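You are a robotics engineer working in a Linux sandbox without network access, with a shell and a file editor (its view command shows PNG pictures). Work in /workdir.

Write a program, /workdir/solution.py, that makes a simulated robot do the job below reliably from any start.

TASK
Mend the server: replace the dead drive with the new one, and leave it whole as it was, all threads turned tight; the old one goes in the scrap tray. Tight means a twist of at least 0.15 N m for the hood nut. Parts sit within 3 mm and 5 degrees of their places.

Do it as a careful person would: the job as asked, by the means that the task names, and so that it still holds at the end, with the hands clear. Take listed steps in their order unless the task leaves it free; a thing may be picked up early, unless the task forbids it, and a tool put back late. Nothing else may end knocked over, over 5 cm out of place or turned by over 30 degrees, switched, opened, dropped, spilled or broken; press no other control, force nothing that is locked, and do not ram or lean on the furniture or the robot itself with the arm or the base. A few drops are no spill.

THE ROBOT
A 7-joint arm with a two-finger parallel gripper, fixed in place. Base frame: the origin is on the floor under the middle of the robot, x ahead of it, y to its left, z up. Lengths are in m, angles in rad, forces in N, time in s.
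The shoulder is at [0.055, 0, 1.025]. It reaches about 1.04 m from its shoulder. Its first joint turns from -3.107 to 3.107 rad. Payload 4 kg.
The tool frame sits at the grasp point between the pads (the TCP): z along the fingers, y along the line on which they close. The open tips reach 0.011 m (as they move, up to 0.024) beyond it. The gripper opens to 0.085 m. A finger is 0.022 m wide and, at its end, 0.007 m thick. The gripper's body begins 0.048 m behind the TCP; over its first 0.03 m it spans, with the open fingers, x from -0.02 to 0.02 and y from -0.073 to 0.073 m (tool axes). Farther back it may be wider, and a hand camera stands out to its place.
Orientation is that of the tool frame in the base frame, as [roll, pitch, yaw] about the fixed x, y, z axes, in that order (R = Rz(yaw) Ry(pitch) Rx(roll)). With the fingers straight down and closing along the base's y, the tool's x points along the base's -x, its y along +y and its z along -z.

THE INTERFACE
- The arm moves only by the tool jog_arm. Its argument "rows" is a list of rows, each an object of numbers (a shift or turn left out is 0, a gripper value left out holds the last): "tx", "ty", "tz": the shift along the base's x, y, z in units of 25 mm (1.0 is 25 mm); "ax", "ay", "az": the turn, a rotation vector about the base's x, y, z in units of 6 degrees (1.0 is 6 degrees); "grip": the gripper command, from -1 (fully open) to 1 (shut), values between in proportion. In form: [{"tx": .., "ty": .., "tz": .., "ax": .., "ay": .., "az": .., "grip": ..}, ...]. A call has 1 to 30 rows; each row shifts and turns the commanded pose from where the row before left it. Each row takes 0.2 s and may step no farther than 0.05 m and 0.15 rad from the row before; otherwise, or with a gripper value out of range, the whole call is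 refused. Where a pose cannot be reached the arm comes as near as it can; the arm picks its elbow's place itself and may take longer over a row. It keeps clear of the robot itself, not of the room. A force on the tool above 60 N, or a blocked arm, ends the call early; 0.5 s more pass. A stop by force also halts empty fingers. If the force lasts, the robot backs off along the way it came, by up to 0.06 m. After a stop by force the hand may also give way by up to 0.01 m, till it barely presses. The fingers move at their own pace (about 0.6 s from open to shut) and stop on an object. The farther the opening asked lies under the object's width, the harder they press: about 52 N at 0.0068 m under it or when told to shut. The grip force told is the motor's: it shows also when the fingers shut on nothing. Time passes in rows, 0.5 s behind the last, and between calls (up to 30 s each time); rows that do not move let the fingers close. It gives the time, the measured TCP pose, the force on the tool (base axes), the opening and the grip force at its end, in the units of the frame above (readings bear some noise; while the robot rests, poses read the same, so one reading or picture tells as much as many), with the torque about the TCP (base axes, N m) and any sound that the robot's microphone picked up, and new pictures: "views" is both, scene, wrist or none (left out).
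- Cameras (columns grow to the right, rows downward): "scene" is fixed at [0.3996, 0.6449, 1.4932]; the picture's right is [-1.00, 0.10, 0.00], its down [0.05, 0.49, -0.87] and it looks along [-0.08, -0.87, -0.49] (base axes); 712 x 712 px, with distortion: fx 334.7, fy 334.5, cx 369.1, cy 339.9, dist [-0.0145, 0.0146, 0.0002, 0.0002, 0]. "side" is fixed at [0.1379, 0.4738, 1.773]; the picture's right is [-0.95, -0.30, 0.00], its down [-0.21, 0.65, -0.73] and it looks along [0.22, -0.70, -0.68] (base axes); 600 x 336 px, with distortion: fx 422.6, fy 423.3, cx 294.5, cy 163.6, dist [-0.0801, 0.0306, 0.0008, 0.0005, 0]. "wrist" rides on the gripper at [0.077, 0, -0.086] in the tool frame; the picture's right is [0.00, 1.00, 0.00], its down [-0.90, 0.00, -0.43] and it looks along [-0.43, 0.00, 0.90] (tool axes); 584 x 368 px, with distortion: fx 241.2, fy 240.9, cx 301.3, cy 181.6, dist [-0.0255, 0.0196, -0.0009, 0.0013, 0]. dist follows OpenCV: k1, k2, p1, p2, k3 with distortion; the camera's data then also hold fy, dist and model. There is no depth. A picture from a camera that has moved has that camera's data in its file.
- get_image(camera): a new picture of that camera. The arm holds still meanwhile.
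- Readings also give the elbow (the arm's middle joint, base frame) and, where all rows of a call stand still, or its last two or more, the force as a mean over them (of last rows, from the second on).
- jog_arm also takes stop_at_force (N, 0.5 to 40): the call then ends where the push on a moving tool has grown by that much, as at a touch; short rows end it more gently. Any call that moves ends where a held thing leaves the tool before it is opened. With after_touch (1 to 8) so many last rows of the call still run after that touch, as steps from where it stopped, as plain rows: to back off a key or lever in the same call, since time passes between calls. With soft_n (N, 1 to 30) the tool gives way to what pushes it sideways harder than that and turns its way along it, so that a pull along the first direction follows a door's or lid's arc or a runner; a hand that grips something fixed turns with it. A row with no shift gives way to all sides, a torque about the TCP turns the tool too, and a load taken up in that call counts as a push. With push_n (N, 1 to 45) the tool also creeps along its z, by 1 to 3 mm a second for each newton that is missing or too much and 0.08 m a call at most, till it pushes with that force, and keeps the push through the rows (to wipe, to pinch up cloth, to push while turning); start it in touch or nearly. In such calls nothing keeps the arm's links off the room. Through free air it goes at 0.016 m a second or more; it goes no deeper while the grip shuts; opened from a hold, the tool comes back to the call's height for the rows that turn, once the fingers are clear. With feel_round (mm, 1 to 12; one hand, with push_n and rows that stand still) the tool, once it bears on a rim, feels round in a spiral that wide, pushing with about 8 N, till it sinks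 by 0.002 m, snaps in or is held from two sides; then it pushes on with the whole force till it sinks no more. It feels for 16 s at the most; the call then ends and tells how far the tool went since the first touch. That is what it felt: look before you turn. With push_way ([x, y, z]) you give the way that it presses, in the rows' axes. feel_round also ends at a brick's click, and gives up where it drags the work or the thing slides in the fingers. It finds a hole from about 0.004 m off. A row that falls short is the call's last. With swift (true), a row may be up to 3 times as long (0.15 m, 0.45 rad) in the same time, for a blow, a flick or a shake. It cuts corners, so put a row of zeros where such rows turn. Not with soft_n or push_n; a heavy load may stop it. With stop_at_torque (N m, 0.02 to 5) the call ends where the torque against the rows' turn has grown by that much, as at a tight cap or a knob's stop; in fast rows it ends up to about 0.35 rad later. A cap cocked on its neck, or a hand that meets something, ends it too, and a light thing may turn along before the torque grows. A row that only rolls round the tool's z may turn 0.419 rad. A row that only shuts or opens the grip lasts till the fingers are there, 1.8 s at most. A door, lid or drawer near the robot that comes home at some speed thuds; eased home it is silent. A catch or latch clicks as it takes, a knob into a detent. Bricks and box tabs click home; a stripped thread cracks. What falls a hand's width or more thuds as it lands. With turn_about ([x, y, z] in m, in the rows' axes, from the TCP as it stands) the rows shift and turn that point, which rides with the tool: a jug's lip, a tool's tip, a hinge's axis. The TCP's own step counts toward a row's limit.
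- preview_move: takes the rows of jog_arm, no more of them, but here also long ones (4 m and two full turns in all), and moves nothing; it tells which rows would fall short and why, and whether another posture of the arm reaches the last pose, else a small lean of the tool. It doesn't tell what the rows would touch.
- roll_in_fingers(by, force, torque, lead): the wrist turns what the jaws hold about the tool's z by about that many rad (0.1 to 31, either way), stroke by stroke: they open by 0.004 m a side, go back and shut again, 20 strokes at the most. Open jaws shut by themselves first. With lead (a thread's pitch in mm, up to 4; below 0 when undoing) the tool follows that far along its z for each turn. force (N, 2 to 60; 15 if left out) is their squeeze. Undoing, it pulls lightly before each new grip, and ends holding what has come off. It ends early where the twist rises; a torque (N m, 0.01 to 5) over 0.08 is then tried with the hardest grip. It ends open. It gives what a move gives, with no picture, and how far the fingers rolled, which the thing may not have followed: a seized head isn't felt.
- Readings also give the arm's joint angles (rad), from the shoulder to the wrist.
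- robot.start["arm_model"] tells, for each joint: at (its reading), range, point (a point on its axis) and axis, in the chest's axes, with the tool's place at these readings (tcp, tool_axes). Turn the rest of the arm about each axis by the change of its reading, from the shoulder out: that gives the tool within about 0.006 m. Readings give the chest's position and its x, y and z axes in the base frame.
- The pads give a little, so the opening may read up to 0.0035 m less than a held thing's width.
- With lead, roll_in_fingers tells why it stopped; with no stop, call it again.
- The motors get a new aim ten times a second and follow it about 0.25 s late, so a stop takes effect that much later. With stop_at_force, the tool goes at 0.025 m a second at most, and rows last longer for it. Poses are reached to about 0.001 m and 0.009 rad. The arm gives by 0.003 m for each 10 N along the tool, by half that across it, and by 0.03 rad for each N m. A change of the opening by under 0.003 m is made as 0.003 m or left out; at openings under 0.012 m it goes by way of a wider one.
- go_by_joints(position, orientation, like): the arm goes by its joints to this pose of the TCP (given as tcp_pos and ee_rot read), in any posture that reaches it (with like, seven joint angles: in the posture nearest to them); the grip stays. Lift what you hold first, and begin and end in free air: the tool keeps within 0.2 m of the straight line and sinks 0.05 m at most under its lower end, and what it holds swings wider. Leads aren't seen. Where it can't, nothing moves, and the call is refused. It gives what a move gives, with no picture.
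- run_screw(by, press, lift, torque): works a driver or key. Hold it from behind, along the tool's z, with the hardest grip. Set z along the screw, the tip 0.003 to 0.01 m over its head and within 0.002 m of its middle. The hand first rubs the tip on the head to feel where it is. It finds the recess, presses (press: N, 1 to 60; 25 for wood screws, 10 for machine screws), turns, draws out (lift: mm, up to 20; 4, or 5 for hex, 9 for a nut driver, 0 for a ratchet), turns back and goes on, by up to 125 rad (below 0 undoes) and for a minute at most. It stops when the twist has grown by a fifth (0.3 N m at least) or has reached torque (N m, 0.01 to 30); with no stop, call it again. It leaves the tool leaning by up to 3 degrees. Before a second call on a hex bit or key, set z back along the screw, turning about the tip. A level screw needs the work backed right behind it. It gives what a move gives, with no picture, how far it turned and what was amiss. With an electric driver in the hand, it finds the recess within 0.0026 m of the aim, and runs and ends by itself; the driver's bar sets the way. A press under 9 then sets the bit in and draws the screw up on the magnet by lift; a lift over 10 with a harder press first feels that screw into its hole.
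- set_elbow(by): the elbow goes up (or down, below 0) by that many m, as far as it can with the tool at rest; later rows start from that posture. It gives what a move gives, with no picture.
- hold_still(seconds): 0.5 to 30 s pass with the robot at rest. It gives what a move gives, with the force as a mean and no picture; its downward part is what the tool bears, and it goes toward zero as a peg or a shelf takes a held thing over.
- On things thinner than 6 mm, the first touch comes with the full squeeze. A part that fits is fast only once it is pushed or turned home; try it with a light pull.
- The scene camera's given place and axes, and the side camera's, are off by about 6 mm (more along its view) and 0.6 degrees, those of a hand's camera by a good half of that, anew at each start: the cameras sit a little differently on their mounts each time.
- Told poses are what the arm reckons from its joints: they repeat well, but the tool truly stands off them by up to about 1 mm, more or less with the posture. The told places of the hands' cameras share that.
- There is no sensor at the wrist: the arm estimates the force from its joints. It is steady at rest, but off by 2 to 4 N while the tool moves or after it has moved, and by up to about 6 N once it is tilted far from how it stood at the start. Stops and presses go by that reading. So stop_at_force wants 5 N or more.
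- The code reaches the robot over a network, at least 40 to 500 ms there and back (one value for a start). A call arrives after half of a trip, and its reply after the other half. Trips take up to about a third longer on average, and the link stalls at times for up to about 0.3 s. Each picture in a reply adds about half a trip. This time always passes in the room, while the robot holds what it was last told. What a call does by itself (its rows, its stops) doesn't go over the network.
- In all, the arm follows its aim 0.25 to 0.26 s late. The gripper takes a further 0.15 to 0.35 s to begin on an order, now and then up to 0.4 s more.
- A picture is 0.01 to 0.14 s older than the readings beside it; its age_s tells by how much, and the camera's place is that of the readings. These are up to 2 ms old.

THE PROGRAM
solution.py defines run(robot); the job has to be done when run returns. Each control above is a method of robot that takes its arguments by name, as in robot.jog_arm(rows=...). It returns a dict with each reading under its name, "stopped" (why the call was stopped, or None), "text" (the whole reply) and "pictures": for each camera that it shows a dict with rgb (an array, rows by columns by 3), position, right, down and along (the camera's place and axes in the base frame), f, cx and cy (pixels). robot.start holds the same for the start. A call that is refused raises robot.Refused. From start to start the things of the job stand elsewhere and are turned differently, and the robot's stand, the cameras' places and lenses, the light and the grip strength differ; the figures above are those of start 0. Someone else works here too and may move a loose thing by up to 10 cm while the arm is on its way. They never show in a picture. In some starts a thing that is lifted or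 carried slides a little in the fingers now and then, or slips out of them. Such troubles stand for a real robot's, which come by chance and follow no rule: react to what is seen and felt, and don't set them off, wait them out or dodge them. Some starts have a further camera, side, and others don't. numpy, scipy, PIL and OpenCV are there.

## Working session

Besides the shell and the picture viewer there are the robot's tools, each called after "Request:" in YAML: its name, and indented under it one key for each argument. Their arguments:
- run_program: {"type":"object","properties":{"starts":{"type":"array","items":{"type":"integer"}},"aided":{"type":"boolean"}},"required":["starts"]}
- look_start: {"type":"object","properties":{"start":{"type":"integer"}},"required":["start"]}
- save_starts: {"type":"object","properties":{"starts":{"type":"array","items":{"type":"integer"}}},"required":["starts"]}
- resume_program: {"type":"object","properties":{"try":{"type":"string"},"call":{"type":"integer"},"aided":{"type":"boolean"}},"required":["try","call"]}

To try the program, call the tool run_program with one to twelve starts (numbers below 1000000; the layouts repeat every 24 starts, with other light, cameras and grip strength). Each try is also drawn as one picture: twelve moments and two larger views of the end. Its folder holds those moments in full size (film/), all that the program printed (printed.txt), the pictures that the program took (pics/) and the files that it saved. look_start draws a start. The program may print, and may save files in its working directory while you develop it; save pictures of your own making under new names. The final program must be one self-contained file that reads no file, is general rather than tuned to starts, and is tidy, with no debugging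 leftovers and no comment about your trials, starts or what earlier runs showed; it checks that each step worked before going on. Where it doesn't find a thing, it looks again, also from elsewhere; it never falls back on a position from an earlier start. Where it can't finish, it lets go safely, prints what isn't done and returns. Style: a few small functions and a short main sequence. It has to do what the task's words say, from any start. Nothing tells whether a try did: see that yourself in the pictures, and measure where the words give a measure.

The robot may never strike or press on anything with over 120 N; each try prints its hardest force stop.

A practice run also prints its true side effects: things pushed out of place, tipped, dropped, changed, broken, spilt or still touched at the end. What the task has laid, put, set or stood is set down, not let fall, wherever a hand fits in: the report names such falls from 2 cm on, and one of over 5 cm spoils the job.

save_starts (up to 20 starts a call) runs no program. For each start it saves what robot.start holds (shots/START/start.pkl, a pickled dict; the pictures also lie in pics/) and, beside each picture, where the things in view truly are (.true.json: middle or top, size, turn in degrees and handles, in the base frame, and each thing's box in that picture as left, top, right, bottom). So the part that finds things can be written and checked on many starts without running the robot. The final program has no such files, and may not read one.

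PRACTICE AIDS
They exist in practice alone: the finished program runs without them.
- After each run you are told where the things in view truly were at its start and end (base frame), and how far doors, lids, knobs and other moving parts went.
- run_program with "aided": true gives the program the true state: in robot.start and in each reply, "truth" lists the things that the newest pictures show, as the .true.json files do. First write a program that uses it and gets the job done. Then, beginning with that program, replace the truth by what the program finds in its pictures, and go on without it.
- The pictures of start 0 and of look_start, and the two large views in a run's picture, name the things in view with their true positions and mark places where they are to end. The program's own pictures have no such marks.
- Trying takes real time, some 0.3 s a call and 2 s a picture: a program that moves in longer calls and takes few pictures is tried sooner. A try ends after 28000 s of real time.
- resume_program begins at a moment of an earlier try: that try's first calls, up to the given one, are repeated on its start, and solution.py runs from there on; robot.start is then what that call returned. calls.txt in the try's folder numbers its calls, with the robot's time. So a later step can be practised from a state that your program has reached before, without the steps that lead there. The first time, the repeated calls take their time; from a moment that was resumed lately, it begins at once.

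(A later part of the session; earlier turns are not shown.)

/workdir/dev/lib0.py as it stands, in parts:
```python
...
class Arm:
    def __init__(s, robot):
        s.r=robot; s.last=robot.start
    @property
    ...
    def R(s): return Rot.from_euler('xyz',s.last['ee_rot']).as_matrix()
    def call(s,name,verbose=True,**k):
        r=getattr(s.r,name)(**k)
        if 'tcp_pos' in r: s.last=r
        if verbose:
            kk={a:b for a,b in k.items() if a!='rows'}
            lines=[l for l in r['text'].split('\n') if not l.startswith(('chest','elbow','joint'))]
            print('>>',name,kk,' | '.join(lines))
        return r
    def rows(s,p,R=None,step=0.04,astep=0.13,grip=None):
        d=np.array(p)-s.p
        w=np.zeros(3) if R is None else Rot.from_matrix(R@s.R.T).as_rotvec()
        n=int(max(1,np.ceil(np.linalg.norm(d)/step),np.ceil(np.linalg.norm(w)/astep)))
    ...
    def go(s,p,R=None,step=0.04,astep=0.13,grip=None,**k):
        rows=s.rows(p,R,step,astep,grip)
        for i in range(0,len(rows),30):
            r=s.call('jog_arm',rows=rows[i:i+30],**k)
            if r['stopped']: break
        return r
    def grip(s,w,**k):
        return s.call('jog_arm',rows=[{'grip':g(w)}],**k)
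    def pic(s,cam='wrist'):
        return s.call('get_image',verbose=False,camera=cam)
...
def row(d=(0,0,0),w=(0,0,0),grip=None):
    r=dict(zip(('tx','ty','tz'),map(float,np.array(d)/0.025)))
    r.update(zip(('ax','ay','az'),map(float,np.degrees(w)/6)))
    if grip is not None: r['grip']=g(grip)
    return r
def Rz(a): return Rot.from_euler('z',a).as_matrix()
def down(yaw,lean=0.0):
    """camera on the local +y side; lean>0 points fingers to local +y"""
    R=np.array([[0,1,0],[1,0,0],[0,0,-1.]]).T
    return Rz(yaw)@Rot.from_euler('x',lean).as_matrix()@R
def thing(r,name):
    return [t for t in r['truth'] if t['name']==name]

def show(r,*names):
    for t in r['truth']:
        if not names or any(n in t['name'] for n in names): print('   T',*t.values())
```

Request:
run_program:
  starts: [0]
  aided: true

```text
start 0: the program ran to its end; ended at 232 s after 17 calls; force stops 0; side effects: array thumb nut1 is still touched; picture: runs/004_start0/film.png
truly, at the start (base frame, m): server case middle [0.441, -0.473, 0.811], turned -144.0 degrees; server hood middle [0.441, -0.473, 0.856], turned -144.0 degrees; new drive middle [0.247, -0.601, 0.801], turned -135.0 degrees; hood nut middle [0.493, -0.435, 0.878], turned -144.0 degrees; hood nut middle [0.389, -0.51, 0.878], turned -144.0 degrees; scrap tray top [0.573, -0.29, 0.744], turned -135.0 degrees
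truly, at the end (base frame, m): server case middle [0.441, -0.473, 0.811], turned -144.0 degrees; server hood middle [0.441, -0.473, 0.856], turned -144.0 degrees; new drive middle [0.247, -0.601, 0.801], turned -135.0 degrees; hood nut middle [0.493, -0.435, 0.878], turned -144.0 degrees; hood nut middle [0.389, -0.51, 0.889], turned 22.0 degrees; scrap tray top [0.573, -0.29, 0.744], turned -135.0 degrees; spare drive tray middle [0.247, -0.601, 0.752], turned -135.0 degrees; server leaflet middle [0.556, -0.704, 0.873], turned -120.0 degrees; scrap tray middle [0.573, -0.29, 0.757], turned -135.0 degrees
0336 | grip_force: 0.0
>> jog_arm {} t: 11.1 | tcp_pos: [0.3893, -0.5115, 0.8976] | ee_rot: [-3.136, 0.005, -0.941] | ft_force: [0.0, -0.8, -1.8] | wrist_torque: [0.28, -0.02, -0.06] | finger_gap: 0.0336 | grip_force: 0.0
>> roll_in_fingers {'by': -12.0, 'lead': -1.0, 'force': 15} t: 70.9 | tcp_pos: [0.3887, -0.5108, 0.8993] | ee_rot: [-3.135, -0.009, 1.634] | ft_force: [-0.2, -1.1, -1.7] | mean force: [-0.36, -1.24, -1.72] | wrist_torque: [0.16, 0.06, -0.08] | finger_gap: 0.0328 | grip_force: 0.0 | fingers rolled: -12.008 | strokes: 5
   T server case [0.441, -0.473, 0.811] [0.16, 0.1, 0.142] -144.0 0 [0.74, 0.882]
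   T hood nut [0.493, -0.435, 0.878] [0.022, 0.022, 0.013] -144.0 0 [0.872, 0.885]
   T hood nut [0.389, -0.51, 0.88] [0.022, 0.022, 0.013] -178.0 0 [0.873, 0.886]
>> roll_in_fingers {'by': -12.0, 'lead': -1.0, 'force': 15} t: 140.4 | tcp_pos: [0.3887, -0.5106, 0.9006] | ee_rot: [-3.12, 0.002, 1.075] | ft_force: [-0.7, 0.3, -1.2] | mean force: [-0.62, 0.35, -1.26] | wrist_torque: [-0.06, -0.06, -0.05] | finger_gap: 0.0328 | grip_force: 0.0 | fingers rolled: -12.008 | strokes: 5
   T server case [0.441, -0.473, 0.811] [0.16, 0.1, 0.142] -144.0 0 [0.74, 0.882]
   T hood nut [0.493, -0.435, 0.878] [0.022, 0.022, 0.013] -144.0 0 [0.872, 0.885]
   T hood nut [0.389, -0.51, 0.881] [0.022, 0.022, 0.013] 149.0 0 [0.875, 0.888]
>> roll_in_fingers {'by': -12.0, 'lead': -1.0, 'force': 15} t: 209.6 | tcp_pos: [0.3884, -0.5105, 0.9025] | ee_rot: [-3.124, 0.024, 0.513] | ft_force: [-0.5, -1.4, -0.9] | mean force: [-0.49, -1.28, -0.79] | wrist_torque: [0.23, 0.01, -0.01] | finger_gap: 0.0323 | grip_force: 0.1 | fingers rolled: -12.008 | strokes: 5
   T server case [0.441, -0.473, 0.811] [0.16, 0.1, 0.142] -144.0 0 [0.74, 0.882]
   T hood nut [0.493, -0.435, 0.878] [0.022, 0.022, 0.013] -144.0 0 [0.872, 0.885]
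   T hood nut [0.389, -0.51, 0.883] [0.022, 0.022, 0.013] 113.0 0 [0.877, 0.89]
>> roll_in_fingers {'by': -12.0, 'lead': -1.0, 'force': 15} t: 231.4 | tcp_pos: [0.3891, -0.5107, 0.9089] | ee_rot: [-3.125, -0.023, 2.082] | ft_force: [1.9, 0.1, -1.5] | wrist_torque: [0.07, 0.34, -0.2] | finger_gap: 0.022 | grip_force: 51.9 | fingers rolled: -4.712 | strokes: 3 | stopped: it has come off its thread and is still held
   T server case [0.441, -0.473, 0.811] [0.16, 0.1, 0.142] -144.0 0 [0.74, 0.882]
   T hood nut [0.493, -0.435, 0.878] [0.022, 0.022, 0.013] -144.0 0 [0.872, 0.885]
   T hood nut [0.389, -0.51, 0.889] [0.022, 0.022, 0.013] 22.0 3 [0.882, 0.896]
```

```bash
cd /workdir && head -7 runs/004_start0/printed.txt | cut -c1-250; cat runs/004_start0/calls.txt | tail -3; cat > dev/e3.py <<'E'
def run(robot):
    a=Arm(robot)
    a.call('hold_still',seconds=0.5)
    C=np.array([0.441,-0.4728,0]); yaw=np.radians(-144)
    L=lambda x,y,z: C+Rz(yaw)@np.array([x,y,z])
    a.go(a.p+[0,0,0.03],step=0.005); a.pic()
    a.go(L(0.13,-0.08,0.94),down(yaw)); show(a.pic(),'nut')
    a.go(L(0.13,-0.08,0.79),down(yaw))
    a.go(L(0.13,-0.08,0.755),down(yaw),step=0.002,stop_at_force=6); show(a.pic(),'nut')
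    a.grip(0.036)
    a.go(a.p+[0,0,0.03]); show(a.pic(),'nut')
    a.go(L(0.13,-0.08,0.94),down(yaw))
    a.go(L(-0.064,0.0,0.94),down(yaw),grip=0.034)
    a.go(L(-0.064,0.0,0.8975),down(yaw),step=0.006,stop_at_force=8)
    a.go(L(-0.064,0.0,0.8975),down(yaw))
    for i in range(3):
        r=a.call('roll_in_fingers',by=-31.0,lead=-0.8,force=15)
        if r['finger_gap']<0.025: break
    show(a.pic(),'nut','case')
    a.go(a.p+[0,0,0.03],step=0.005)
    a.go(L(0.07,-0.11,0.94),down(yaw)); show(a.pic(),'nut')
    a.go(L(0.07,-0.11,0.79),down(yaw+np.pi/2))
    a.go(L(0.07,-0.11,0.755),down(yaw+np.pi/2),step=0.002,stop_at_force=6); show(a.pic(),'nut')
    a.grip(0.036)
    a.go(a.p+[0,0,0.03]); show(a.pic(),'nut')
    a.go(L(0.07,-0.11,0.95))
    a.go(L(0,0,0.95),down(yaw+np.pi/2)); a.pic()
    a.go(L(0,0,0.8975),down(yaw+np.pi/2),step=0.006,stop_at_force=8)
    a.go(L(0,0,0.8975),down(yaw+np.pi/2))
    a.call('hold_still',seconds=0.5)
    a.grip(0); a.pic()
    a.go(L(0,0,0.98),down(yaw+np.pi/2),step=0.006,stop_at_force=25); show(a.pic())
    a.call('hold_still',seconds=0.5)
    a.go(L(0.40,-0.03,0.98),down(yaw+np.pi/2))
    a.go(L(0.40,-0.03,0.84),down(yaw+np.pi/2))
    a.go(L(0.40,-0.03,0.80),down(yaw+np.pi/2),step=0.002,stop_at_force=6)
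    a.grip(0.05); show(a.pic(),'hood')
    a.go(L(0.40,-0.03,0.98),down(yaw+np.pi/2),grip=0.085);a.pic()
    a.go(L(0,0,0.95),down(yaw+np.pi/2)); show(a.pic())
    a.go(L(0,0,0.90),down(yaw+np.pi/2)); a.pic()
    a.go(L(0,0,0.95),down(yaw)); a.pic()
    a.go(L(0,-0.04,0.90),down(yaw)); a.pic()
    a.go(L(0,0,0.90),down(yaw)); a.pic()
    a.pic('side')
E
cat dev/lib0.py dev/e3.py > solution.py
```

```text
>> jog_arm {} t: 4.0 | tcp_pos: [0.4121, -0.433, 1.0501] | ee_rot: [-3.14, 0.005, -0.944] | ft_force: [0.2, -1.4, -1.2] | wrist_torque: [0.17, 0.01, -0.13] | finger_gap: 0.0853 | grip_force: 0.0
[-1.11, 0.67, -0.497, 0.956, 0.298, 1.58, -0.236]
>> jog_arm {} t: 5.8 | tcp_pos: [0.4401, -0.4735, 0.9492] | ee_rot: [3.14, -0.002, -0.941] | ft_force: [0.3, -0.8, -2.3] | wrist_torque: [0.11, -0.02, -0.11] | finger_gap: 0.0853 | grip_force: 0.0
>> jog_arm {} t: 7.8 | tcp_pos: [0.3897, -0.5101, 0.9205] | ee_rot: [3.14, -0.002, -0.941] | ft_force: [-0.1, -1.0, -0.8] | wrist_torque: [0.26, 0.11, -0.05] | finger_gap: 0.0336 | grip_force: 0.1
>> jog_arm {'stop_at_force': 8} t: 9.8 | tcp_pos: [0.3893, -0.5103, 0.8972] | ee_rot: [3.14, -0.002, -0.941] | ft_force: [0.4, -0.4, -0.8] | wrist_torque: [0.27, 0.17, -0.04] | finger_gap: 0.0336 | grip_force: 0.0
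>> jog_arm {} t: 11.1 | tcp_pos: [0.3893, -0.5115, 0.8976] | ee_rot: [-3.136, 0.005, -0.941] | ft_force: [0.0, -0.8, -1.8] | wrist_torque: [0.28, -0.02, -0.06] | finger_gap: 0.0336 | grip_force: 0.0
>> roll_in_fingers {'by': -12.0, 'lead': -1.0, 'force': 15} t: 70.9 | tcp_pos: [0.3887, -0.5108, 0.8993] | ee_rot: [-3.135, -0.009, 1.634] | ft_force: [-0.2, -1.1, -1.7] | mean force: [-0.36, -1.24, -1.72] | wrist_torque: [0.16, 0.06, -0.08] | finger
15 209.8 s get_image
16 231.4 s roll_in_fingers
17 231.7 s get_image
```

Request:
resume_program:
  try: "004_start0"
  call: 17
  aided: true

```text
start 0: the program ran to its end; ended at 516 s after 57 calls; force stops 0; side effects: none; picture: runs/005_start0/film.png
truly, at the start (base frame, m): server case middle [0.441, -0.473, 0.811], turned -144.0 degrees; server hood middle [0.441, -0.473, 0.856], turned -144.0 degrees; new drive middle [0.247, -0.601, 0.801], turned -135.0 degrees; hood nut middle [0.493, -0.435, 0.878], turned -144.0 degrees; hood nut middle [0.389, -0.51, 0.878], turned -144.0 degrees; scrap tray top [0.573, -0.29, 0.744], turned -135.0 degrees
truly, at the end (base frame, m): server case middle [0.32, -0.543, 0.811], turned -125.0 degrees; server hood middle [0.113, -0.676, 0.785], turned -144.0 degrees; server drive middle [0.34, -0.514, 0.81], turned -125.0 degrees; server drive middle [0.327, -0.533, 0.81], turned -125.0 degrees; server drive middle [0.299, -0.573, 0.81], turned -125.0 degrees; new drive middle [0.219, -0.644, 0.801], turned -129.0 degrees; hood nut middle [0.137, -0.66, 0.812], turned -127.0 degrees; hood nut middle [0.267, -0.474, 0.746], turned -148.0 degrees; dead drive middle [0.313, -0.553, 0.81], turned -125.0 degrees; scrap tray top [0.573, -0.29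, 0.744], turned -135.0 degrees; server leaflet middle [0.556, -0.704, 0.873], turned -120.0 degrees; scrap tray middle [0.573, -0.29, 0.757], turned -135.0 degrees; spare drive tray middle [0.218, -0.644, 0.752], turned -129.0 degrees
, 0.812] [0.022, 0.022, 0.013] -127.0 9 [0.804, 0.821]
   T hood nut [0.267, -0.474, 0.746] [0.022, 0.022, 0.013] -148.0 0 [0.74, 0.753]
>> jog_arm {} t: 504.2 | tcp_pos: [0.0996, -0.6834, 0.9801] | ee_rot: [3.138, -0.005, 0.634] | ft_force: [0.6, -2.4, -1.7] | wrist_torque: [0.52, 0.15, -0.13] | finger_gap: 0.0853 | grip_force: 0.1 | stops so far: 1
>> jog_arm {} t: 507.7 | tcp_pos: [0.4403, -0.4736, 0.9495] | ee_rot: [-3.14, 0.007, 0.63] | ft_force: [0.5, -1.0, 0.0] | wrist_torque: [0.13, 0.12, -0.19] | finger_gap: 0.0853 | grip_force: 0.0 | stops so far: 1
   T server case [0.32, -0.543, 0.811] [0.16, 0.1, 0.142] -125.0 0 [0.74, 0.882]
   T server hood [0.113, -0.676, 0.785] [0.16, 0.1, 0.067] -144.0 9 [0.74, 0.831]
   T server drive [0.34, -0.514, 0.81] [0.015, 0.072, 0.115] -125.0 0 [0.752, 0.867]
   T server drive [0.327, -0.533, 0.81] [0.015, 0.072, 0.115] -125.0 0 [0.752, 0.867]
   T server drive [0.299, -0.573, 0.81] [0.015, 0.072, 0.115] -125.0 0 [0.752, 0.867]
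   T new drive [0.219, -0.644, 0.801] [0.015, 0.072, 0.115] -129.0 0 [0.744, 0.859]
   T hood nut [0.137, -0.66, 0.812] [0.022, 0.022, 0.013] -127.0 9 [0.804, 0.821]
   T hood nut [0.267, -0.474, 0.746] [0.022, 0.022, 0.013] -148.0 0 [0.74, 0.753]
   T dead drive [0.313, -0.553, 0.81] [0.015, 0.072, 0.115] -125.0 0 [0.752, 0.867]
   T scrap tray [0.573, -0.29, 0.744] [0.162, 0.142] -135.0
   T server leaflet [0.556, -0.704, 0.873] [0.42, 0.193, 0.265] -120.0 0 [0.74, 1.005]
   T scrap tray [0.573, -0.29, 0.757] [0.17, 0.15, 0.034] -135.0 0 [0.74, 0.774]
   T spare drive tray [0.218, -0.644, 0.752] [0.09, 0.12, 0.024] -129.0 0 [0.74, 0.764]
>> jog_arm {} t: 509.2 | tcp_pos: [0.4411, -0.4725, 0.9008] | ee_rot: [3.136, -0.004, 0.623] | ft_force: [0.0, 0.0, -0.8] | wrist_torque: [-0.01, 0.01, -0.09] | finger_gap: 0.0853 | grip_force: 0.1 | stops so far: 1
>> jog_arm {} t: 512.9 | tcp_pos: [0.4415, -0.472, 0.949] | ee_rot: [-3.136, -0.002, -0.944] | ft_force: [-0.3, -1.6, -3.1] | wrist_torque: [0.23, 0.08, -0.13] | finger_gap: 0.0853 | grip_force: 0.0 | stops so far: 1
>> jog_arm {} t: 514.4 | tcp_pos: [0.4174, -0.4406, 0.9015] | ee_rot: [-3.14, -0.001, -0.942] | ft_force: [0.7, -2.3, -0.4] | wrist_torque: [0.4, 0.07, -0.17] | finger_gap: 0.0853 | grip_force: 0.1 | stops so far: 1
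>> jog_arm {} t: 515.7 | tcp_pos: [0.4411, -0.4727, 0.8995] | ee_rot: [-3.142, 0.005, -0.944] | ft_force: [0.2, -2.5, -0.6] | wrist_torque: [0.38, 0.12, -0.17] | finger_gap: 0.0853 | grip_force: 0.1 | stops so far: 1
```

```bash
cd /workdir && grep -v 'T s\(erver l\|crap\|pare\)' runs/005_start0/printed.txt | sed 's/| wrist_torque[^|]*//; s/tcp_pos/p/; s/| mean force[^|]*//; s/finger_gap/gap/' | head -52 | cut -c1-290
```

```text
>> hold_still {'seconds': 0.5} t: 233.0 | p: [0.3889, -0.5107, 0.9087] | ee_rot: [-3.124, -0.023, 2.082] | ft_force: [2.0, 0.1, -1.4] | gap: 0.022 | grip_force: 51.9
>> jog_arm {} t: 235.1 | p: [0.3887, -0.511, 0.9392] | ee_rot: [-3.123, -0.021, 2.082] | ft_force: [-0.3, -1.9, -0.4] | gap: 0.022 | grip_force: 51.8
>> jog_arm {} t: 241.0 | p: [0.289, -0.484, 0.939] | ee_rot: [3.138, -0.005, -0.942] | ft_force: [0.1, -0.4, -1.6] | gap: 0.022 | grip_force: 52.0
   T hood nut [0.493, -0.435, 0.878] [0.022, 0.022, 0.013] -144.0 0 [0.872, 0.885]
   T hood nut [0.289, -0.484, 0.919] [0.022, 0.022, 0.013] -151.0 2 [0.912, 0.925]
>> jog_arm {} t: 242.9 | p: [0.288, -0.4845, 0.7899] | ee_rot: [-3.138, 0.002, -0.939] | ft_force: [-1.2, -1.1, 0.7] | gap: 0.022 | grip_force: 51.3
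>> jog_arm {'stop_at_force': 6} t: 246.7 | p: [0.2882, -0.4845, 0.7668] | ee_rot: [-3.138, 0.003, -0.939] | ft_force: [0.4, -2.7, -0.1] | gap: 0.022 | grip_force: 51.9 | stopped in row 15: the force on the tool changed by as much as was asked; the commanded pose now lies on the row's line,
   T hood nut [0.493, -0.435, 0.878] [0.022, 0.022, 0.013] -144.0 0 [0.872, 0.885]
   T hood nut [0.289, -0.484, 0.747] [0.022, 0.022, 0.013] -151.0 2 [0.74, 0.754]
>> jog_arm {} t: 248.4 | p: [0.2882, -0.4845, 0.7668] | ee_rot: [-3.138, 0.003, -0.939] | ft_force: [0.6, -2.7, -0.4] | gap: 0.0364 | grip_force: 0.3
>> jog_arm {} t: 249.3 | p: [0.2885, -0.4848, 0.797] | ee_rot: [-3.138, 0.002, -0.941] | ft_force: [0.4, -1.1, -1.9] | gap: 0.0364 | grip_force: 0.1
   T hood nut [0.493, -0.435, 0.878] [0.022, 0.022, 0.013] -144.0 0 [0.872, 0.885]
   T hood nut [0.289, -0.484, 0.746] [0.022, 0.022, 0.013] -151.0 0 [0.74, 0.753]
>> jog_arm {} t: 251.3 | p: [0.2889, -0.4843, 0.9402] | ee_rot: [3.137, 0.002, -0.946] | ft_force: [1.1, -1.5, -0.3] | gap: 0.0364 | grip_force: 0.1
>> jog_arm {} t: 253.2 | p: [0.4926, -0.4346, 0.9394] | ee_rot: [3.138, 0.0, -0.944] | ft_force: [-0.6, -0.7, -2.8] | gap: 0.0336 | grip_force: 0.1
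>> jog_arm {'stop_at_force': 8} t: 255.8 | p: [0.4926, -0.4356, 0.8972] | ee_rot: [-3.135, 0.003, -0.944] | ft_force: [-1.2, -0.6, 0.1] | gap: 0.0336 | grip_force: 0.1
>> jog_arm {} t: 256.8 | p: [0.4927, -0.4355, 0.8976] | ee_rot: [-3.14, -0.003, -0.935] | ft_force: [-0.5, -0.9, -0.3] | gap: 0.0336 | grip_force: 0.1
>> roll_in_fingers {'by': -31.0, 'lead': -0.8, 'force': 15} t: 324.5 | p: [0.4923, -0.4358, 0.8994] | ee_rot: [3.136, -0.007, 2.204] | ft_force: [0.1, -2.0, -2.3] | gap: 0.0328 | grip_force: 0.0 | fingers rolled: -12.584 | strokes: 6
>> roll_in_fingers {'by': -31.0, 'lead': -0.8, 'force': 15} t: 392.6 | p: [0.4925, -0.4357, 0.9008] | ee_rot: [-3.13, -0.007, 2.199] | ft_force: [2.1, -2.6, -1.8] | gap: 0.0328 | grip_force: 0.1 | fingers rolled: -12.566 | strokes: 5
>> roll_in_fingers {'by': -31.0, 'lead': -0.8, 'force': 15} t: 461.0 | p: [0.4924, -0.4356, 0.9024] | ee_rot: [-3.135, 0.007, 2.194] | ft_force: [0.3, -1.7, -1.7] | gap: 0.0328 | grip_force: 0.0 | fingers rolled: -12.566 | strokes: 5
   T server case [0.441, -0.473, 0.811] [0.16, 0.1, 0.142] -144.0 0 [0.74, 0.882]
   T hood nut [0.493, -0.435, 0.883] [0.022, 0.022, 0.013] -146.0 0 [0.877, 0.89]
   T hood nut [0.289, -0.484, 0.746] [0.022, 0.022, 0.013] -151.0 0 [0.74, 0.753]
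>> jog_arm {} t: 463.4 | p: [0.4926, -0.4359, 0.9329] | ee_rot: [-3.135, 0.007, 2.194] | ft_force: [-0.1, -1.3, -0.9] | gap: 0.0328 | grip_force: 0.0
>> jog_arm {} t: 469.2 | p: [0.3205, -0.4259, 0.9402] | ee_rot: [-3.136, -0.003, -0.944] | ft_force: [0.7, -2.0, -2.7] | gap: 0.0328 | grip_force: 0.0
   T hood nut [0.493, -0.435, 0.883] [0.022, 0.022, 0.013] -146.0 0 [0.877, 0.89]
   T hood nut [0.289, -0.484, 0.746] [0.022, 0.022, 0.013] -151.0 0 [0.74, 0.753]
>> jog_arm {} t: 472.9 | p: [0.3165, -0.4225, 0.7894] | ee_rot: [3.124, -0.007, 0.633] | ft_force: [-2.5, 2.2, 1.3] | gap: 0.0328 | grip_force: 0.7
>> jog_arm {'stop_at_force': 6} t: 474.3 | p: [0.3164, -0.4221, 0.7861] | ee_rot: [3.124, -0.007, 0.635] | ft_force: [0.0, -1.5, -1.3] | gap: 0.0328 | grip_force: 0.1 | stopped in row 3: the force on the tool changed by as much as was asked; the commanded pose now lies on the row's line, a
   T hood nut [0.493, -0.435, 0.883] [0.022, 0.022, 0.013] -146.0 0 [0.877, 0.89]
   T hood nut [0.289, -0.484, 0.746] [0.022, 0.022, 0.013] -151.0 0 [0.74, 0.753]
>> jog_arm {} t: 476.0 | p: [0.3165, -0.4222, 0.7872] | ee_rot: [3.126, -0.005, 0.635] | ft_force: [-0.6, -2.0, -1.4] | gap: 0.0356 | grip_force: 0.0
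>> jog_arm {} t: 477.0 | p: [0.3167, -0.4228, 0.8174] | ee_rot: [3.124, -0.005, 0.635] | ft_force: [-0.2, -1.4, -3.3] | gap: 0.0356 | grip_force: 0.0
   T hood nut [0.493, -0.435, 0.883] [0.022, 0.022, 0.013] -146.0 0 [0.877, 0.89]
   T hood nut [0.289, -0.484, 0.746] [0.022, 0.022, 0.013] -151.0 0 [0.74, 0.753]
>> jog_arm {} t: 478.9 | p: [0.3201, -0.4241, 0.9493] | ee_rot: [3.126, -0.007, 0.636] | ft_force: [-0.9, -0.3, -1.4] | gap: 0.0356 | grip_force: 0.0
>> jog_arm {} t: 480.6 | p: [0.441, -0.4729, 0.9496] | ee_rot: [-3.135, 0.002, 0.63] | ft_force: [0.9, -0.2, 0.1] | gap: 0.0356 | grip_force: 0.0
>> jog_arm {'stop_at_force': 8} t: 483.8 | p: [0.4403, -0.4734, 0.8978] | ee_rot: [3.138, 0.0, 0.625] | ft_force: [1.6, -1.8, 0.3] | gap: 0.0356 | grip_force: 0.0
>> jog_arm {} t: 484.7 | p: [0.4415, -0.4726, 0.8979] | ee_rot: [3.138, 0.0, 0.625] | ft_force: [1.9, -1.5, -0.3] | gap: 0.0356 | grip_force: 0.0
>> hold_still {'seconds': 0.5} t: 485.9 | p: [0.4414, -0.4727, 0.8979] | ee_rot: [3.138, 0.0, 0.625] | ft_force: [1.8, -1.6, -0.4] | gap: 0.0356 | grip_force: 0.0
>> jog_arm {} t: 487.3 | p: [0.4414, -0.4727, 0.8979] | ee_rot: [3.138, 0.0, 0.625] | ft_force: [1.5, -1.5, -0.5] | gap: 0.014 | grip_force: 52.0
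>> jog_arm {'stop_at_force': 25} t: 492.2 | p: [0.4397, -0.4667, 0.9152] | ee_rot: [-3.068, 0.011, 0.637] | ft_force: [-0.5, 1.5, -10.0] | gap: 0.014 | grip_force: 51.8 | stops so far: 1 | stopped in row 14: the arm was blocked; the commanded pose is now the measured one
   T server case [0.438, -0.469, 0.812] [0.16, 0.1, 0.142] -139.0 1 [0.74, 0.884]
   T server hood [0.435, -0.467, 0.873] [0.16, 0.1, 0.067] -143.0 11 [0.822, 0.924]
   T new drive [0.247, -0.601, 0.801] [0.015, 0.072, 0.115] -135.0 0 [0.744, 0.859]
   T hood nut [0.487, -0.428, 0.884] [0.022, 0.022, 0.013] -139.0 1 [0.877, 0.891]
   T hood nut [0.289, -0.484, 0.746] [0.022, 0.022, 0.013] -151.0 0 [0.74, 0.753]
>> hold_still {'seconds': 0.5} t: 493.8 | p: [0.4392, -0.4666, 0.915] | ee_rot: [-3.07, 0.007, 0.637] | ft_force: [-0.1, 1.0, -9.0] | gap: 0.014 | grip_force: 51.5 | stops so far: 1
>> jog_arm {} t: 497.1 | p: [0.0976, -0.6823, 0.9808] | ee_rot: [-3.129, 0.007, 0.627] | ft_force: [0.4, -0.9, -4.2] | gap: 0.014 | grip_force: 51.3 | stops so far: 1
>> jog_arm {} t: 498.7 | p: [0.0993, -0.6857, 0.842] | ee_rot: [-3.14, -0.002, 0.624] | ft_force: [0.9, -1.3, -0.7] | gap: 0.014 | grip_force: 51.6 | stops so far: 1
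>> jog_arm {'stop_at_force': 6} t: 500.3 | p: [0.0996, -0.6852, 0.8418] | ee_rot: [-3.14, -0.002, 0.624] | ft_force: [-0.8, -0.1, -1.2] | gap: 0.014 | grip_force: 51.7 | stops so far: 1 | stopped in row 4: the force on the tool changed by as much as was asked; the commanded pose now lies o
>> jog_arm {} t: 501.9 | p: [0.0999, -0.6851, 0.8415] | ee_rot: [-3.14, 0.0, 0.624] | ft_force: [-0.2, -0.5, -1.9] | gap: 0.05 | grip_force: 0.1 | stops so far: 1
```

View /workdir/runs/005_start0/film.png

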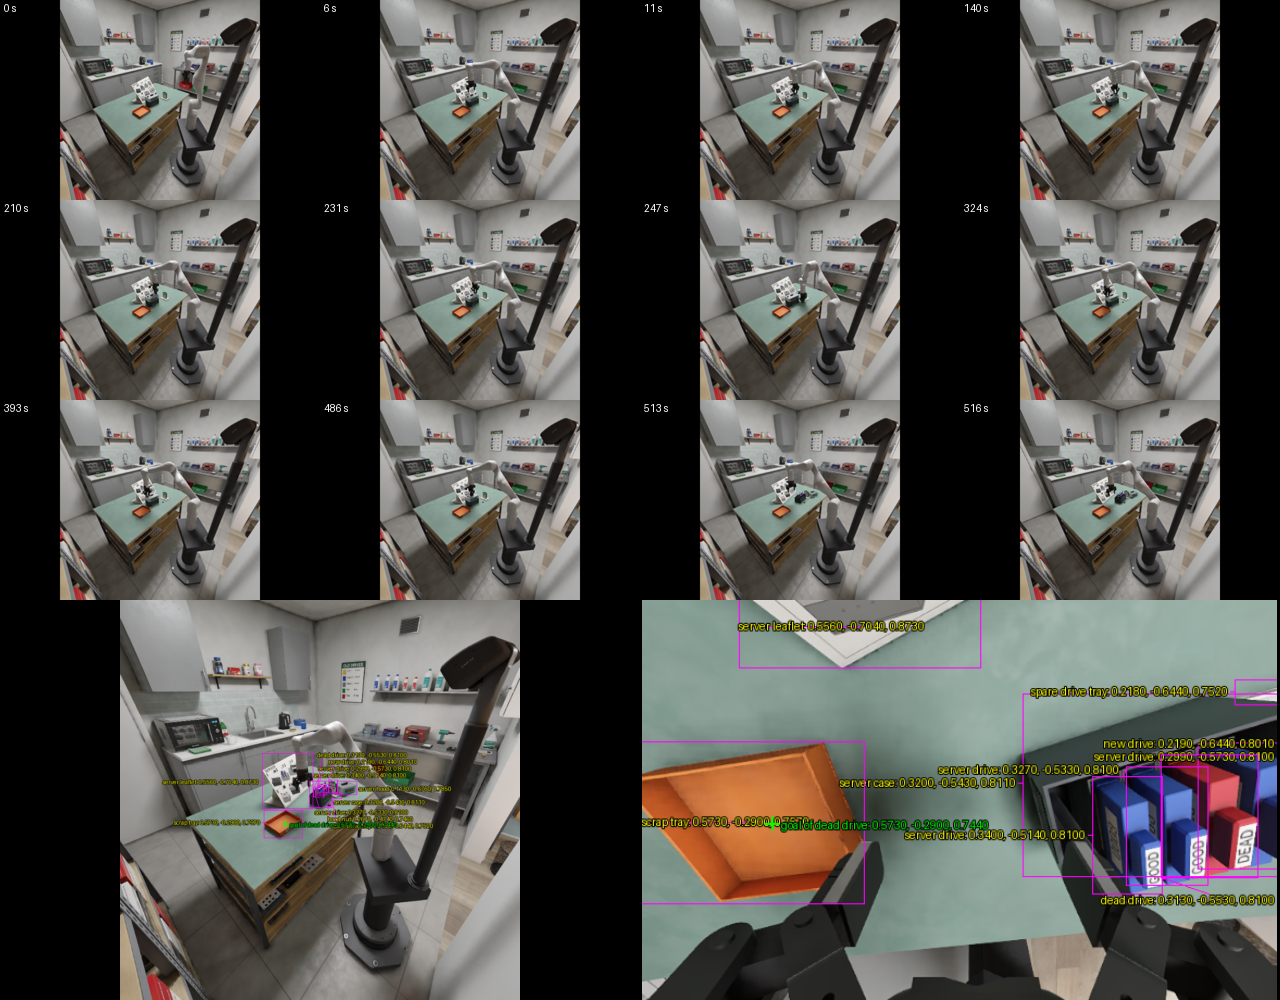

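```bash
cd /workdir; grep -o 'stopped in row 15.*' runs/005_start0/printed.txt | head -1; grep -n roll runs/005_start0/calls.txt; cat > dev/e4.py <<'E'
def run(robot):
    a=Arm(robot)
    c=thing(robot.start,'server case')[0]
    C=np.array(c['centre'][:2]+[0]); yaw=np.radians(c['yaw'])
    L=lambda x,y,z: C+Rz(yaw)@np.array([x,y,z])
    cmd=L(0,0,0.97); R=down(yaw)
    a.go(cmd,R,verbose=False)
    def rep(tag): print(tag,'err mm',np.round((a.p-cmd)*1000,1),'mrad',np.round(Rot.from_matrix(a.R@R.T).as_rotvec()*1000),'F',a.last['ft_force'],a.last['t'])
    rep('go')
    seq=[(0,0,0),(0,0,0)]+[(0.3,0,0)]*5+[(-0.3,0,0)]*5+[(0,0.5,0)]*3+[(0,-0.5,0)]*3+[(0,0,-2)]*4+[(0,0,2)]*4+[(30,0,0),(-30,0,0),(0,30,0),(0,-30,0),(0,0,30),(0,0,-30)]*2
    for d in seq:
        d=np.array(d)/1000; cmd=cmd+d
        a.call('jog_arm',verbose=False,rows=[row(d)]); rep(str(d*1000))
    print([k for k in a.last])
E
cat dev/lib0.py dev/e4.py > solution.py
```

```text
stopped in row 15: the force on the tool changed by as much as was asked; the commanded pose now lies on the row's line, as far along as the tool got
10:10 70.9 s roll_in_fingers
12:12 140.4 s roll_in_fingers
14:14 209.6 s roll_in_fingers
16:16 231.4 s roll_in_fingers
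33:33 324.5 s roll_in_fingers
34:34 392.6 s roll_in_fingers
35:35 461.0 s roll_in_fingers
```

Request:
run_program:
  starts: [0]
  aided: true

```text
start 0: the program ran to its end; ended at 40 s after 39 calls; force stops 0; side effects: none; picture: runs/006_start0/film.png
truly, at the start (base frame, m): server case middle [0.441, -0.473, 0.811], turned -144.0 degrees; server hood middle [0.441, -0.473, 0.856], turned -144.0 degrees; new drive middle [0.247, -0.601, 0.801], turned -135.0 degrees; hood nut middle [0.493, -0.435, 0.878], turned -144.0 degrees; hood nut middle [0.389, -0.51, 0.878], turned -144.0 degrees; scrap tray top [0.573, -0.29, 0.744], turned -135.0 degrees
truly, at the end (base frame, m): server case middle [0.441, -0.473, 0.811], turned -144.0 degrees; server hood middle [0.441, -0.473, 0.856], turned -144.0 degrees; new drive middle [0.247, -0.601, 0.801], turned -135.0 degrees; hood nut middle [0.493, -0.435, 0.878], turned -144.0 degrees; hood nut middle [0.389, -0.51, 0.878], turned -144.0 degrees; scrap tray top [0.573, -0.29, 0.744], turned -135.0 degrees; server leaflet middle [0.556, -0.704, 0.873], turned -120.0 degrees; scrap tray middle [0.573, -0.29, 0.757], turned -135.0 degrees; spare drive tray middle [0.247, -0.601, 0.752], turned -135.0 degrees
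7 0.3] mrad [-2.  3. -2.] F [0.0, -0.4, -1.2] 14.4
[-0.3  0.   0. ] err mm [-0.9  0.7  0. ] mrad [-2.  3. -2.] F [-0.3, -1.1, -0.8] 15.4
[0.  0.5 0. ] err mm [-0.7  0.2  0.2] mrad [-2.  3. -2.] F [-0.3, -1.0, -0.6] 16.3
[0.  0.5 0. ] err mm [-0.5  1.   0. ] mrad [-2.  3.  0.] F [0.9, -0.9, 0.2] 17.2
[0.  0.5 0. ] err mm [-0.4  0.3  0.3] mrad [-2.  3.  0.] F [1.0, -0.9, 0.4] 18.2
[ 0.  -0.5  0. ] err mm [-0.4  0.8  0.2] mrad [-2.  3.  0.] F [1.0, -0.8, 0.1] 19.1
[ 0.  -0.5  0. ] err mm [-0.6  0.   0.4] mrad [-2.  3. -2.] F [1.0, -0.8, -0.1] 20.1
[ 0.  -0.5  0. ] err mm [-0.6  0.6  0.2] mrad [-2.  3. -2.] F [0.7, -0.7, -0.1] 21.1
[ 0.  0. -2.] err mm [-0.8  0.9  0.1] mrad [-3.  5. -2.] F [-0.2, -0.9, 0.3] 22.0
[ 0.  0. -2.] err mm [-0.5  0.9  0.7] mrad [-2.  3. -2.] F [0.0, -0.9, -0.7] 22.9
[ 0.  0. -2.] err mm [-0.7  0.6  0.4] mrad [-2.  3. -2.] F [0.6, -1.0, -2.0] 23.9
[ 0.  0. -2.] err mm [-0.7  0.8  0.4] mrad [-2.  3. -2.] F [0.6, -1.2, -1.7] 24.8
[0. 0. 2.] err mm [-0.5  1.   0.5] mrad [-2.  3.  0.] F [1.4, -1.4, -0.2] 25.8
[0. 0. 2.] err mm [-0.7  0.9  0.7] mrad [-2.  3.  0.] F [1.9, -0.5, -1.9] 26.7
[0. 0. 2.] err mm [-0.6  0.9  0.5] mrad [-2.  3. -2.] F [0.9, -0.1, -1.6] 27.6
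[0. 0. 2.] err mm [-0.8  0.7  0.5] mrad [-2.  3. -2.] F [1.4, -0.2, -0.2] 28.6
[30.  0.  0.] err mm [-0.1  1.3 -0.3] mrad [2. 1. 1.] F [-0.1, -2.4, -0.9] 29.6
[-30.   0.   0.] err mm [0.1 0.6 0.7] mrad [-2. -1.  1.] F [0.9, -0.4, -1.1] 30.6
[ 0. 30.  0.] err mm [-0.7  0.8  0.8] mrad [-3.  0. -1.] F [0.8, -1.2, -2.2] 31.5
[  0. -30.   0.] err mm [-0.2  1.2  0.4] mrad [ 3. -0.  1.] F [1.3, -0.8, -1.7] 32.4
[ 0.  0. 30.] err mm [-0.5  1.2  0.7] mrad [ 0. -0. -1.] F [0.7, -0.5, -1.7] 33.4
[  0.   0. -30.] err mm [-0.5  0.1  0.8] mrad [ 0. -0. -1.] F [0.7, -2.9, -1.9] 34.3
[30.  0.  0.] err mm [-0.6  1.5 -0.2] mrad [ 2.  1. -1.] F [-0.4, -0.7, -1.1] 35.4
[-30.   0.   0.] err mm [-0.2  0.8  0.4] mrad [-2. -1.  0.] F [1.7, -1.0, -1.2] 36.5
[ 0. 30.  0.] err mm [-0.5  0.8  0.4] mrad [-3.  0.  0.] F [1.2, -0.8, -2.2] 37.4
[  0. -30.   0.] err mm [0.  0.1 0.7] mrad [ 1. -1.  0.] F [0.6, -0.3, -2.6] 38.4
[ 0.  0. 30.] err mm [-0.5  0.9  0.5] mrad [-2. -1.  0.] F [1.1, -1.8, -1.1] 39.3
[  0.   0. -30.] err mm [-0.4  0.1  1.6] mrad [-2. -1.  0.] F [0.6, -0.2, -1.2] 40.2
['stopped', 'text', 't', 'tcp_pos', 'ee_rot', 'ft_force', 'wrist_torque', 'finger_gap', 'grip_force', 'joint angles', 'elbow', "joints allow a turn about the tool's z of", 'chest position', 'chest axes', 'truth', 'pictures']
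```

```bash
cd /workdir; head -12 runs/006_start0/printed.txt
```

```text
go err mm [-0.6  0.6  0.5] mrad [-2.  6.  1.] F [0.0, -1.9, -1.2] 4.0
[0. 0. 0.] err mm [-0.7  1.   0.1] mrad [-2.  3.  0.] F [0.8, -0.1, -1.4] 5.0
[0. 0. 0.] err mm [-0.7  0.9  0.2] mrad [-2.  3. -2.] F [0.5, -0.3, -1.6] 5.9
[0.3 0.  0. ] err mm [-1.   0.9  0.2] mrad [-2.  3. -2.] F [0.5, -0.2, -1.5] 6.9
[0.3 0.  0. ] err mm [-0.2  0.5  0.2] mrad [-2.  3.  0.] F [-0.1, -1.2, -1.6] 7.8
[0.3 0.  0. ] err mm [-0.6  0.5  0.2] mrad [-2.  3. -2.] F [0.1, -1.3, -1.5] 8.8
[0.3 0.  0. ] err mm [-0.9  0.5  0.2] mrad [-2.  3.  0.] F [0.0, -1.2, -1.7] 9.7
[0.3 0.  0. ] err mm [-0.1  0.7  0.2] mrad [-2.  3.  0.] F [0.1, -1.2, -1.5] 10.7
[-0.3  0.   0. ] err mm [0.1 0.7 0.2] mrad [-2.  3. -2.] F [0.1, -1.3, -1.8] 11.6
[-0.3  0.   0. ] err mm [-0.8  0.7  0.3] mrad [-2.  3. -2.] F [-0.2, -0.3, -1.2] 12.5
[-0.3  0.   0. ] err mm [-0.3  0.7  0.3] mrad [-2.  3. -2.] F [-0.2, -0.4, -1.3] 13.5
[-0.3  0.   0. ] err mm [0.  0.7 0.3] mrad [-2.  3. -2.] F [0.0, -0.4, -1.2] 14.4
```

```bash
cd /workdir && python3 - <<'E'
s=open('dev/lib0.py').read()
old=s[s.index("            lines=[l for l"):s.index("        return r\n    def rows")]
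new='''            lines=[l for l in r['text'].split('\\n') if not l.startswith(('chest','elbow','joint','mean force','stops so'))]
            txt=' '.join(lines)
            for x,y in (('tcp_pos: ','p'),('ee_rot: ','r'),('ft_force: ','F'),('wrist_torque: ','M'),('finger_gap: ','gap '),('grip_force: ','gf '),(', ',','),("; the commanded pose now lies on the row's line,as far along as the tool got",''),('the force on the tool changed by as much as was asked','force')): txt=txt.replace(x,y)
            print(s.n,name[:4],*[f'{a}={b}' for a,b in kk.items()],txt)
'''
s=s.replace(old,new).replace("s.last=robot.start","s.last=robot.start; s.n=0").replace("        if 'tcp_pos' in r: s.last=r","        s.n+=1\n        if 'tcp_pos' in r: s.last=r")
open('dev/lib0.py','w').write(s)
E
cat > dev/e5.py <<'E'
def run(robot):
    a=Arm(robot); a.n=35
    C=np.array([0.441,-0.4728,0]); yaw=np.radians(-144)
    L=lambda x,y,z: C+Rz(yaw)@np.array([x,y,z])
    r=a.call('roll_in_fingers',by=-12.0,lead=-0.8,force=15)
    assert r['finger_gap']<0.025
    q=dict(verbose=False)
    a.go(a.p+[0,0,0.03],step=0.005,**q)
    a.go(L(0.07,-0.11,0.94),down(yaw+1.5),**q)
    a.go(L(0.07,-0.11,0.94),down(yaw-np.pi/2*0),**q)
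    a.go(L(0.17,-0.13,0.94),down(yaw),**q)
    a.go(L(0.17,-0.13,0.78),down(yaw),**q)
    a.go(L(0.17,-0.13,0.755),down(yaw),step=0.002,stop_at_force=6)
    a.grip(0.036,**q)
    a.go(L(0.17,-0.13,0.95),**q); a.pic()
    a.go(L(0,0,0.95),down(yaw+np.pi/2),**q); a.pic()
    a.go(L(0,0,0.8975),down(yaw+np.pi/2),step=0.006,stop_at_force=8)
    a.call('hold_still',seconds=0.5)
    a.grip(0); a.pic()
    r=a.go(L(0,0,0.98),down(yaw+np.pi/2),step=0.006,stop_at_force=15); show(a.pic(),'case','hood')
    assert not r['stopped']
    a.call('hold_still',seconds=0.5)
    a.go(L(0.40,-0.03,0.98),down(yaw+np.pi/2),**q)
    a.go(L(0.40,-0.03,0.83),down(yaw+np.pi/2),**q)
    a.go(L(0.40,-0.03,0.80),down(yaw+np.pi/2),step=0.002,stop_at_force=6)
    a.grip(0.05); show(a.pic(),'hood')
    a.go(L(0.40,-0.03,0.98),down(yaw+np.pi/2),grip=0.085,**q);a.pic()
    a.go(L(0,0,0.95),down(yaw+np.pi/2),**q); show(a.pic(),'drive','case')
    a.go(L(0,0,0.91),down(yaw+np.pi/2),**q); a.pic()
    a.go(L(0,0,0.95),down(yaw),**q); a.pic()
    a.go(L(0,-0.05,0.90),down(yaw),**q); a.pic()
    a.go(L(0,0,0.90),down(yaw),**q); a.pic()
    a.go(L(0.012,0,0.90),down(yaw),grip=0.021); a.pic()
    a.go(L(0.012,0,0.90),down(yaw))
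    a.go(L(0.012,0,0.878),down(yaw),step=0.003,stop_at_force=6); a.pic()
    a.grip(0); a.pic()
    for i in range(8):
        a.call('jog_arm',rows=[row((0,0,0.001))]*2); show(a.pic('side'),'dead','case')
E
cat dev/lib0.py dev/e5.py > solution.py
```

```text
(no output)
```

Request:
resume_program:
  try: "005_start0"
  call: 35
  aided: true

```text
start 0: the program ran to its end; ended at 557 s after 59 calls; force stops 0; side effects: none; picture: runs/007_start0/film.png
truly, at the start (base frame, m): server case middle [0.441, -0.473, 0.811], turned -144.0 degrees; server hood middle [0.441, -0.473, 0.856], turned -144.0 degrees; new drive middle [0.247, -0.601, 0.801], turned -135.0 degrees; hood nut middle [0.493, -0.435, 0.878], turned -144.0 degrees; hood nut middle [0.389, -0.51, 0.878], turned -144.0 degrees; scrap tray top [0.573, -0.29, 0.744], turned -135.0 degrees
truly, at the end (base frame, m): server case middle [0.441, -0.473, 0.811], turned -144.0 degrees; server hood middle [0.1, -0.684, 0.774], turned -144.0 degrees; server drive middle [0.47, -0.452, 0.81], turned -144.0 degrees; server drive middle [0.451, -0.466, 0.81], turned -144.0 degrees; server drive middle [0.412, -0.494, 0.81], turned -144.0 degrees; new drive middle [0.247, -0.601, 0.801], turned -135.0 degrees; hood nut middle [0.228, -0.467, 0.746], turned -146.0 degrees; hood nut middle [0.289, -0.484, 0.746], turned -151.0 degrees; dead drive middle [0.431, -0.48, 0.81], turned -144.0 degrees; scrap tray top [0.573, -0.29, 0.744], turned -135.0 degrees; server leaflet middle [0.556, -0.704, 0.873], turned -120.0 degrees; spare drive tray middle [0.247, -0.601, 0.752], turned -135.0 degrees; scrap tray middle [0.573, -0.29, 0.757], turned -135.0 degrees
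 0.0211 gf 0.0 stopped in row 8: force
77 jog_ t: 544.1 p[0.4321,-0.4802,0.8898] r[3.138,-0.001,-0.944] F[0.6,-1.7,1.8] M[0.29,0.18,-0.05] gap 0.0 gf 41.7
79 jog_ t: 545.8 p[0.4311,-0.4796,0.8905] r[3.138,-0.001,-0.944] F[1.3,-1.6,-1.4] M[0.3,0.33,-0.09] gap 0.0 gf 36.8 stopped in row 2: the held thing left the tool; the commanded pose is now the measured one
   T server case [0.441, -0.473, 0.811] [0.16, 0.1, 0.142] -144.0 0 [0.74, 0.882]
   T dead drive [0.431, -0.48, 0.81] [0.015, 0.072, 0.115] -144.0 0 [0.752, 0.867]
81 jog_ t: 547.3 p[0.4313,-0.4796,0.8928] r[3.138,-0.001,-0.944] F[0.7,-0.6,-2.5] M[0.19,0.15,-0.14] gap 0.0 gf 37.0
   T server case [0.441, -0.473, 0.811] [0.16, 0.1, 0.142] -144.0 0 [0.74, 0.882]
   T dead drive [0.431, -0.48, 0.81] [0.015, 0.072, 0.115] -144.0 0 [0.752, 0.867]
83 jog_ t: 548.8 p[0.431,-0.4791,0.8952] r[3.138,-0.001,-0.944] F[0.4,-0.7,-3.2] M[0.13,-0.02,-0.21] gap 0.0 gf 37.1
   T server case [0.441, -0.473, 0.811] [0.16, 0.1, 0.142] -144.0 0 [0.74, 0.882]
   T dead drive [0.431, -0.48, 0.81] [0.015, 0.072, 0.115] -144.0 0 [0.752, 0.867]
85 jog_ t: 550.3 p[0.4311,-0.4791,0.8966] r[3.138,-0.001,-0.944] F[0.5,-1.8,-2.8] M[0.31,0.09,-0.22] gap 0.0 gf 36.7
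   T server case [0.441, -0.473, 0.811] [0.16, 0.1, 0.142] -144.0 0 [0.74, 0.882]
   T dead drive [0.431, -0.48, 0.81] [0.015, 0.072, 0.115] -144.0 0 [0.752, 0.867]
87 jog_ t: 551.8 p[0.4311,-0.4796,0.8986] r[3.138,-0.001,-0.944] F[0.1,0.5,-1.8] M[0.01,0.04,-0.21] gap 0.0 gf 37.2
   T server case [0.441, -0.473, 0.811] [0.16, 0.1, 0.142] -144.0 0 [0.74, 0.882]
   T dead drive [0.431, -0.48, 0.81] [0.015, 0.072, 0.115] -144.0 0 [0.752, 0.867]
89 jog_ t: 553.2 p[0.4313,-0.4793,0.9007] r[3.138,-0.001,-0.944] F[0.5,-1.4,-2.7] M[0.29,0.02,-0.19] gap 0.0 gf 36.8
   T server case [0.441, -0.473, 0.811] [0.16, 0.1, 0.142] -144.0 0 [0.74, 0.882]
   T dead drive [0.431, -0.48, 0.81] [0.015, 0.072, 0.115] -144.0 0 [0.752, 0.867]
91 jog_ t: 554.9 p[0.431,-0.4792,0.9032] r[3.138,-0.001,-0.944] F[0.8,-2.1,-2.3] M[0.39,0.21,-0.12] gap 0.0 gf 36.9
   T server case [0.441, -0.473, 0.811] [0.16, 0.1, 0.142] -144.0 0 [0.74, 0.882]
   T dead drive [0.431, -0.48, 0.81] [0.015, 0.072, 0.115] -144.0 0 [0.752, 0.867]
93 jog_ t: 556.4 p[0.4307,-0.4801,0.9053] r[3.138,-0.001,-0.944] F[-0.8,-1.6,-2.1] M[0.25,0.03,-0.22] gap 0.0 gf 36.9
   T server case [0.441, -0.473, 0.811] [0.16, 0.1, 0.142] -144.0 0 [0.74, 0.882]
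   T dead drive [0.431, -0.48, 0.81] [0.015, 0.072, 0.115] -144.0 0 [0.752, 0.867]
```

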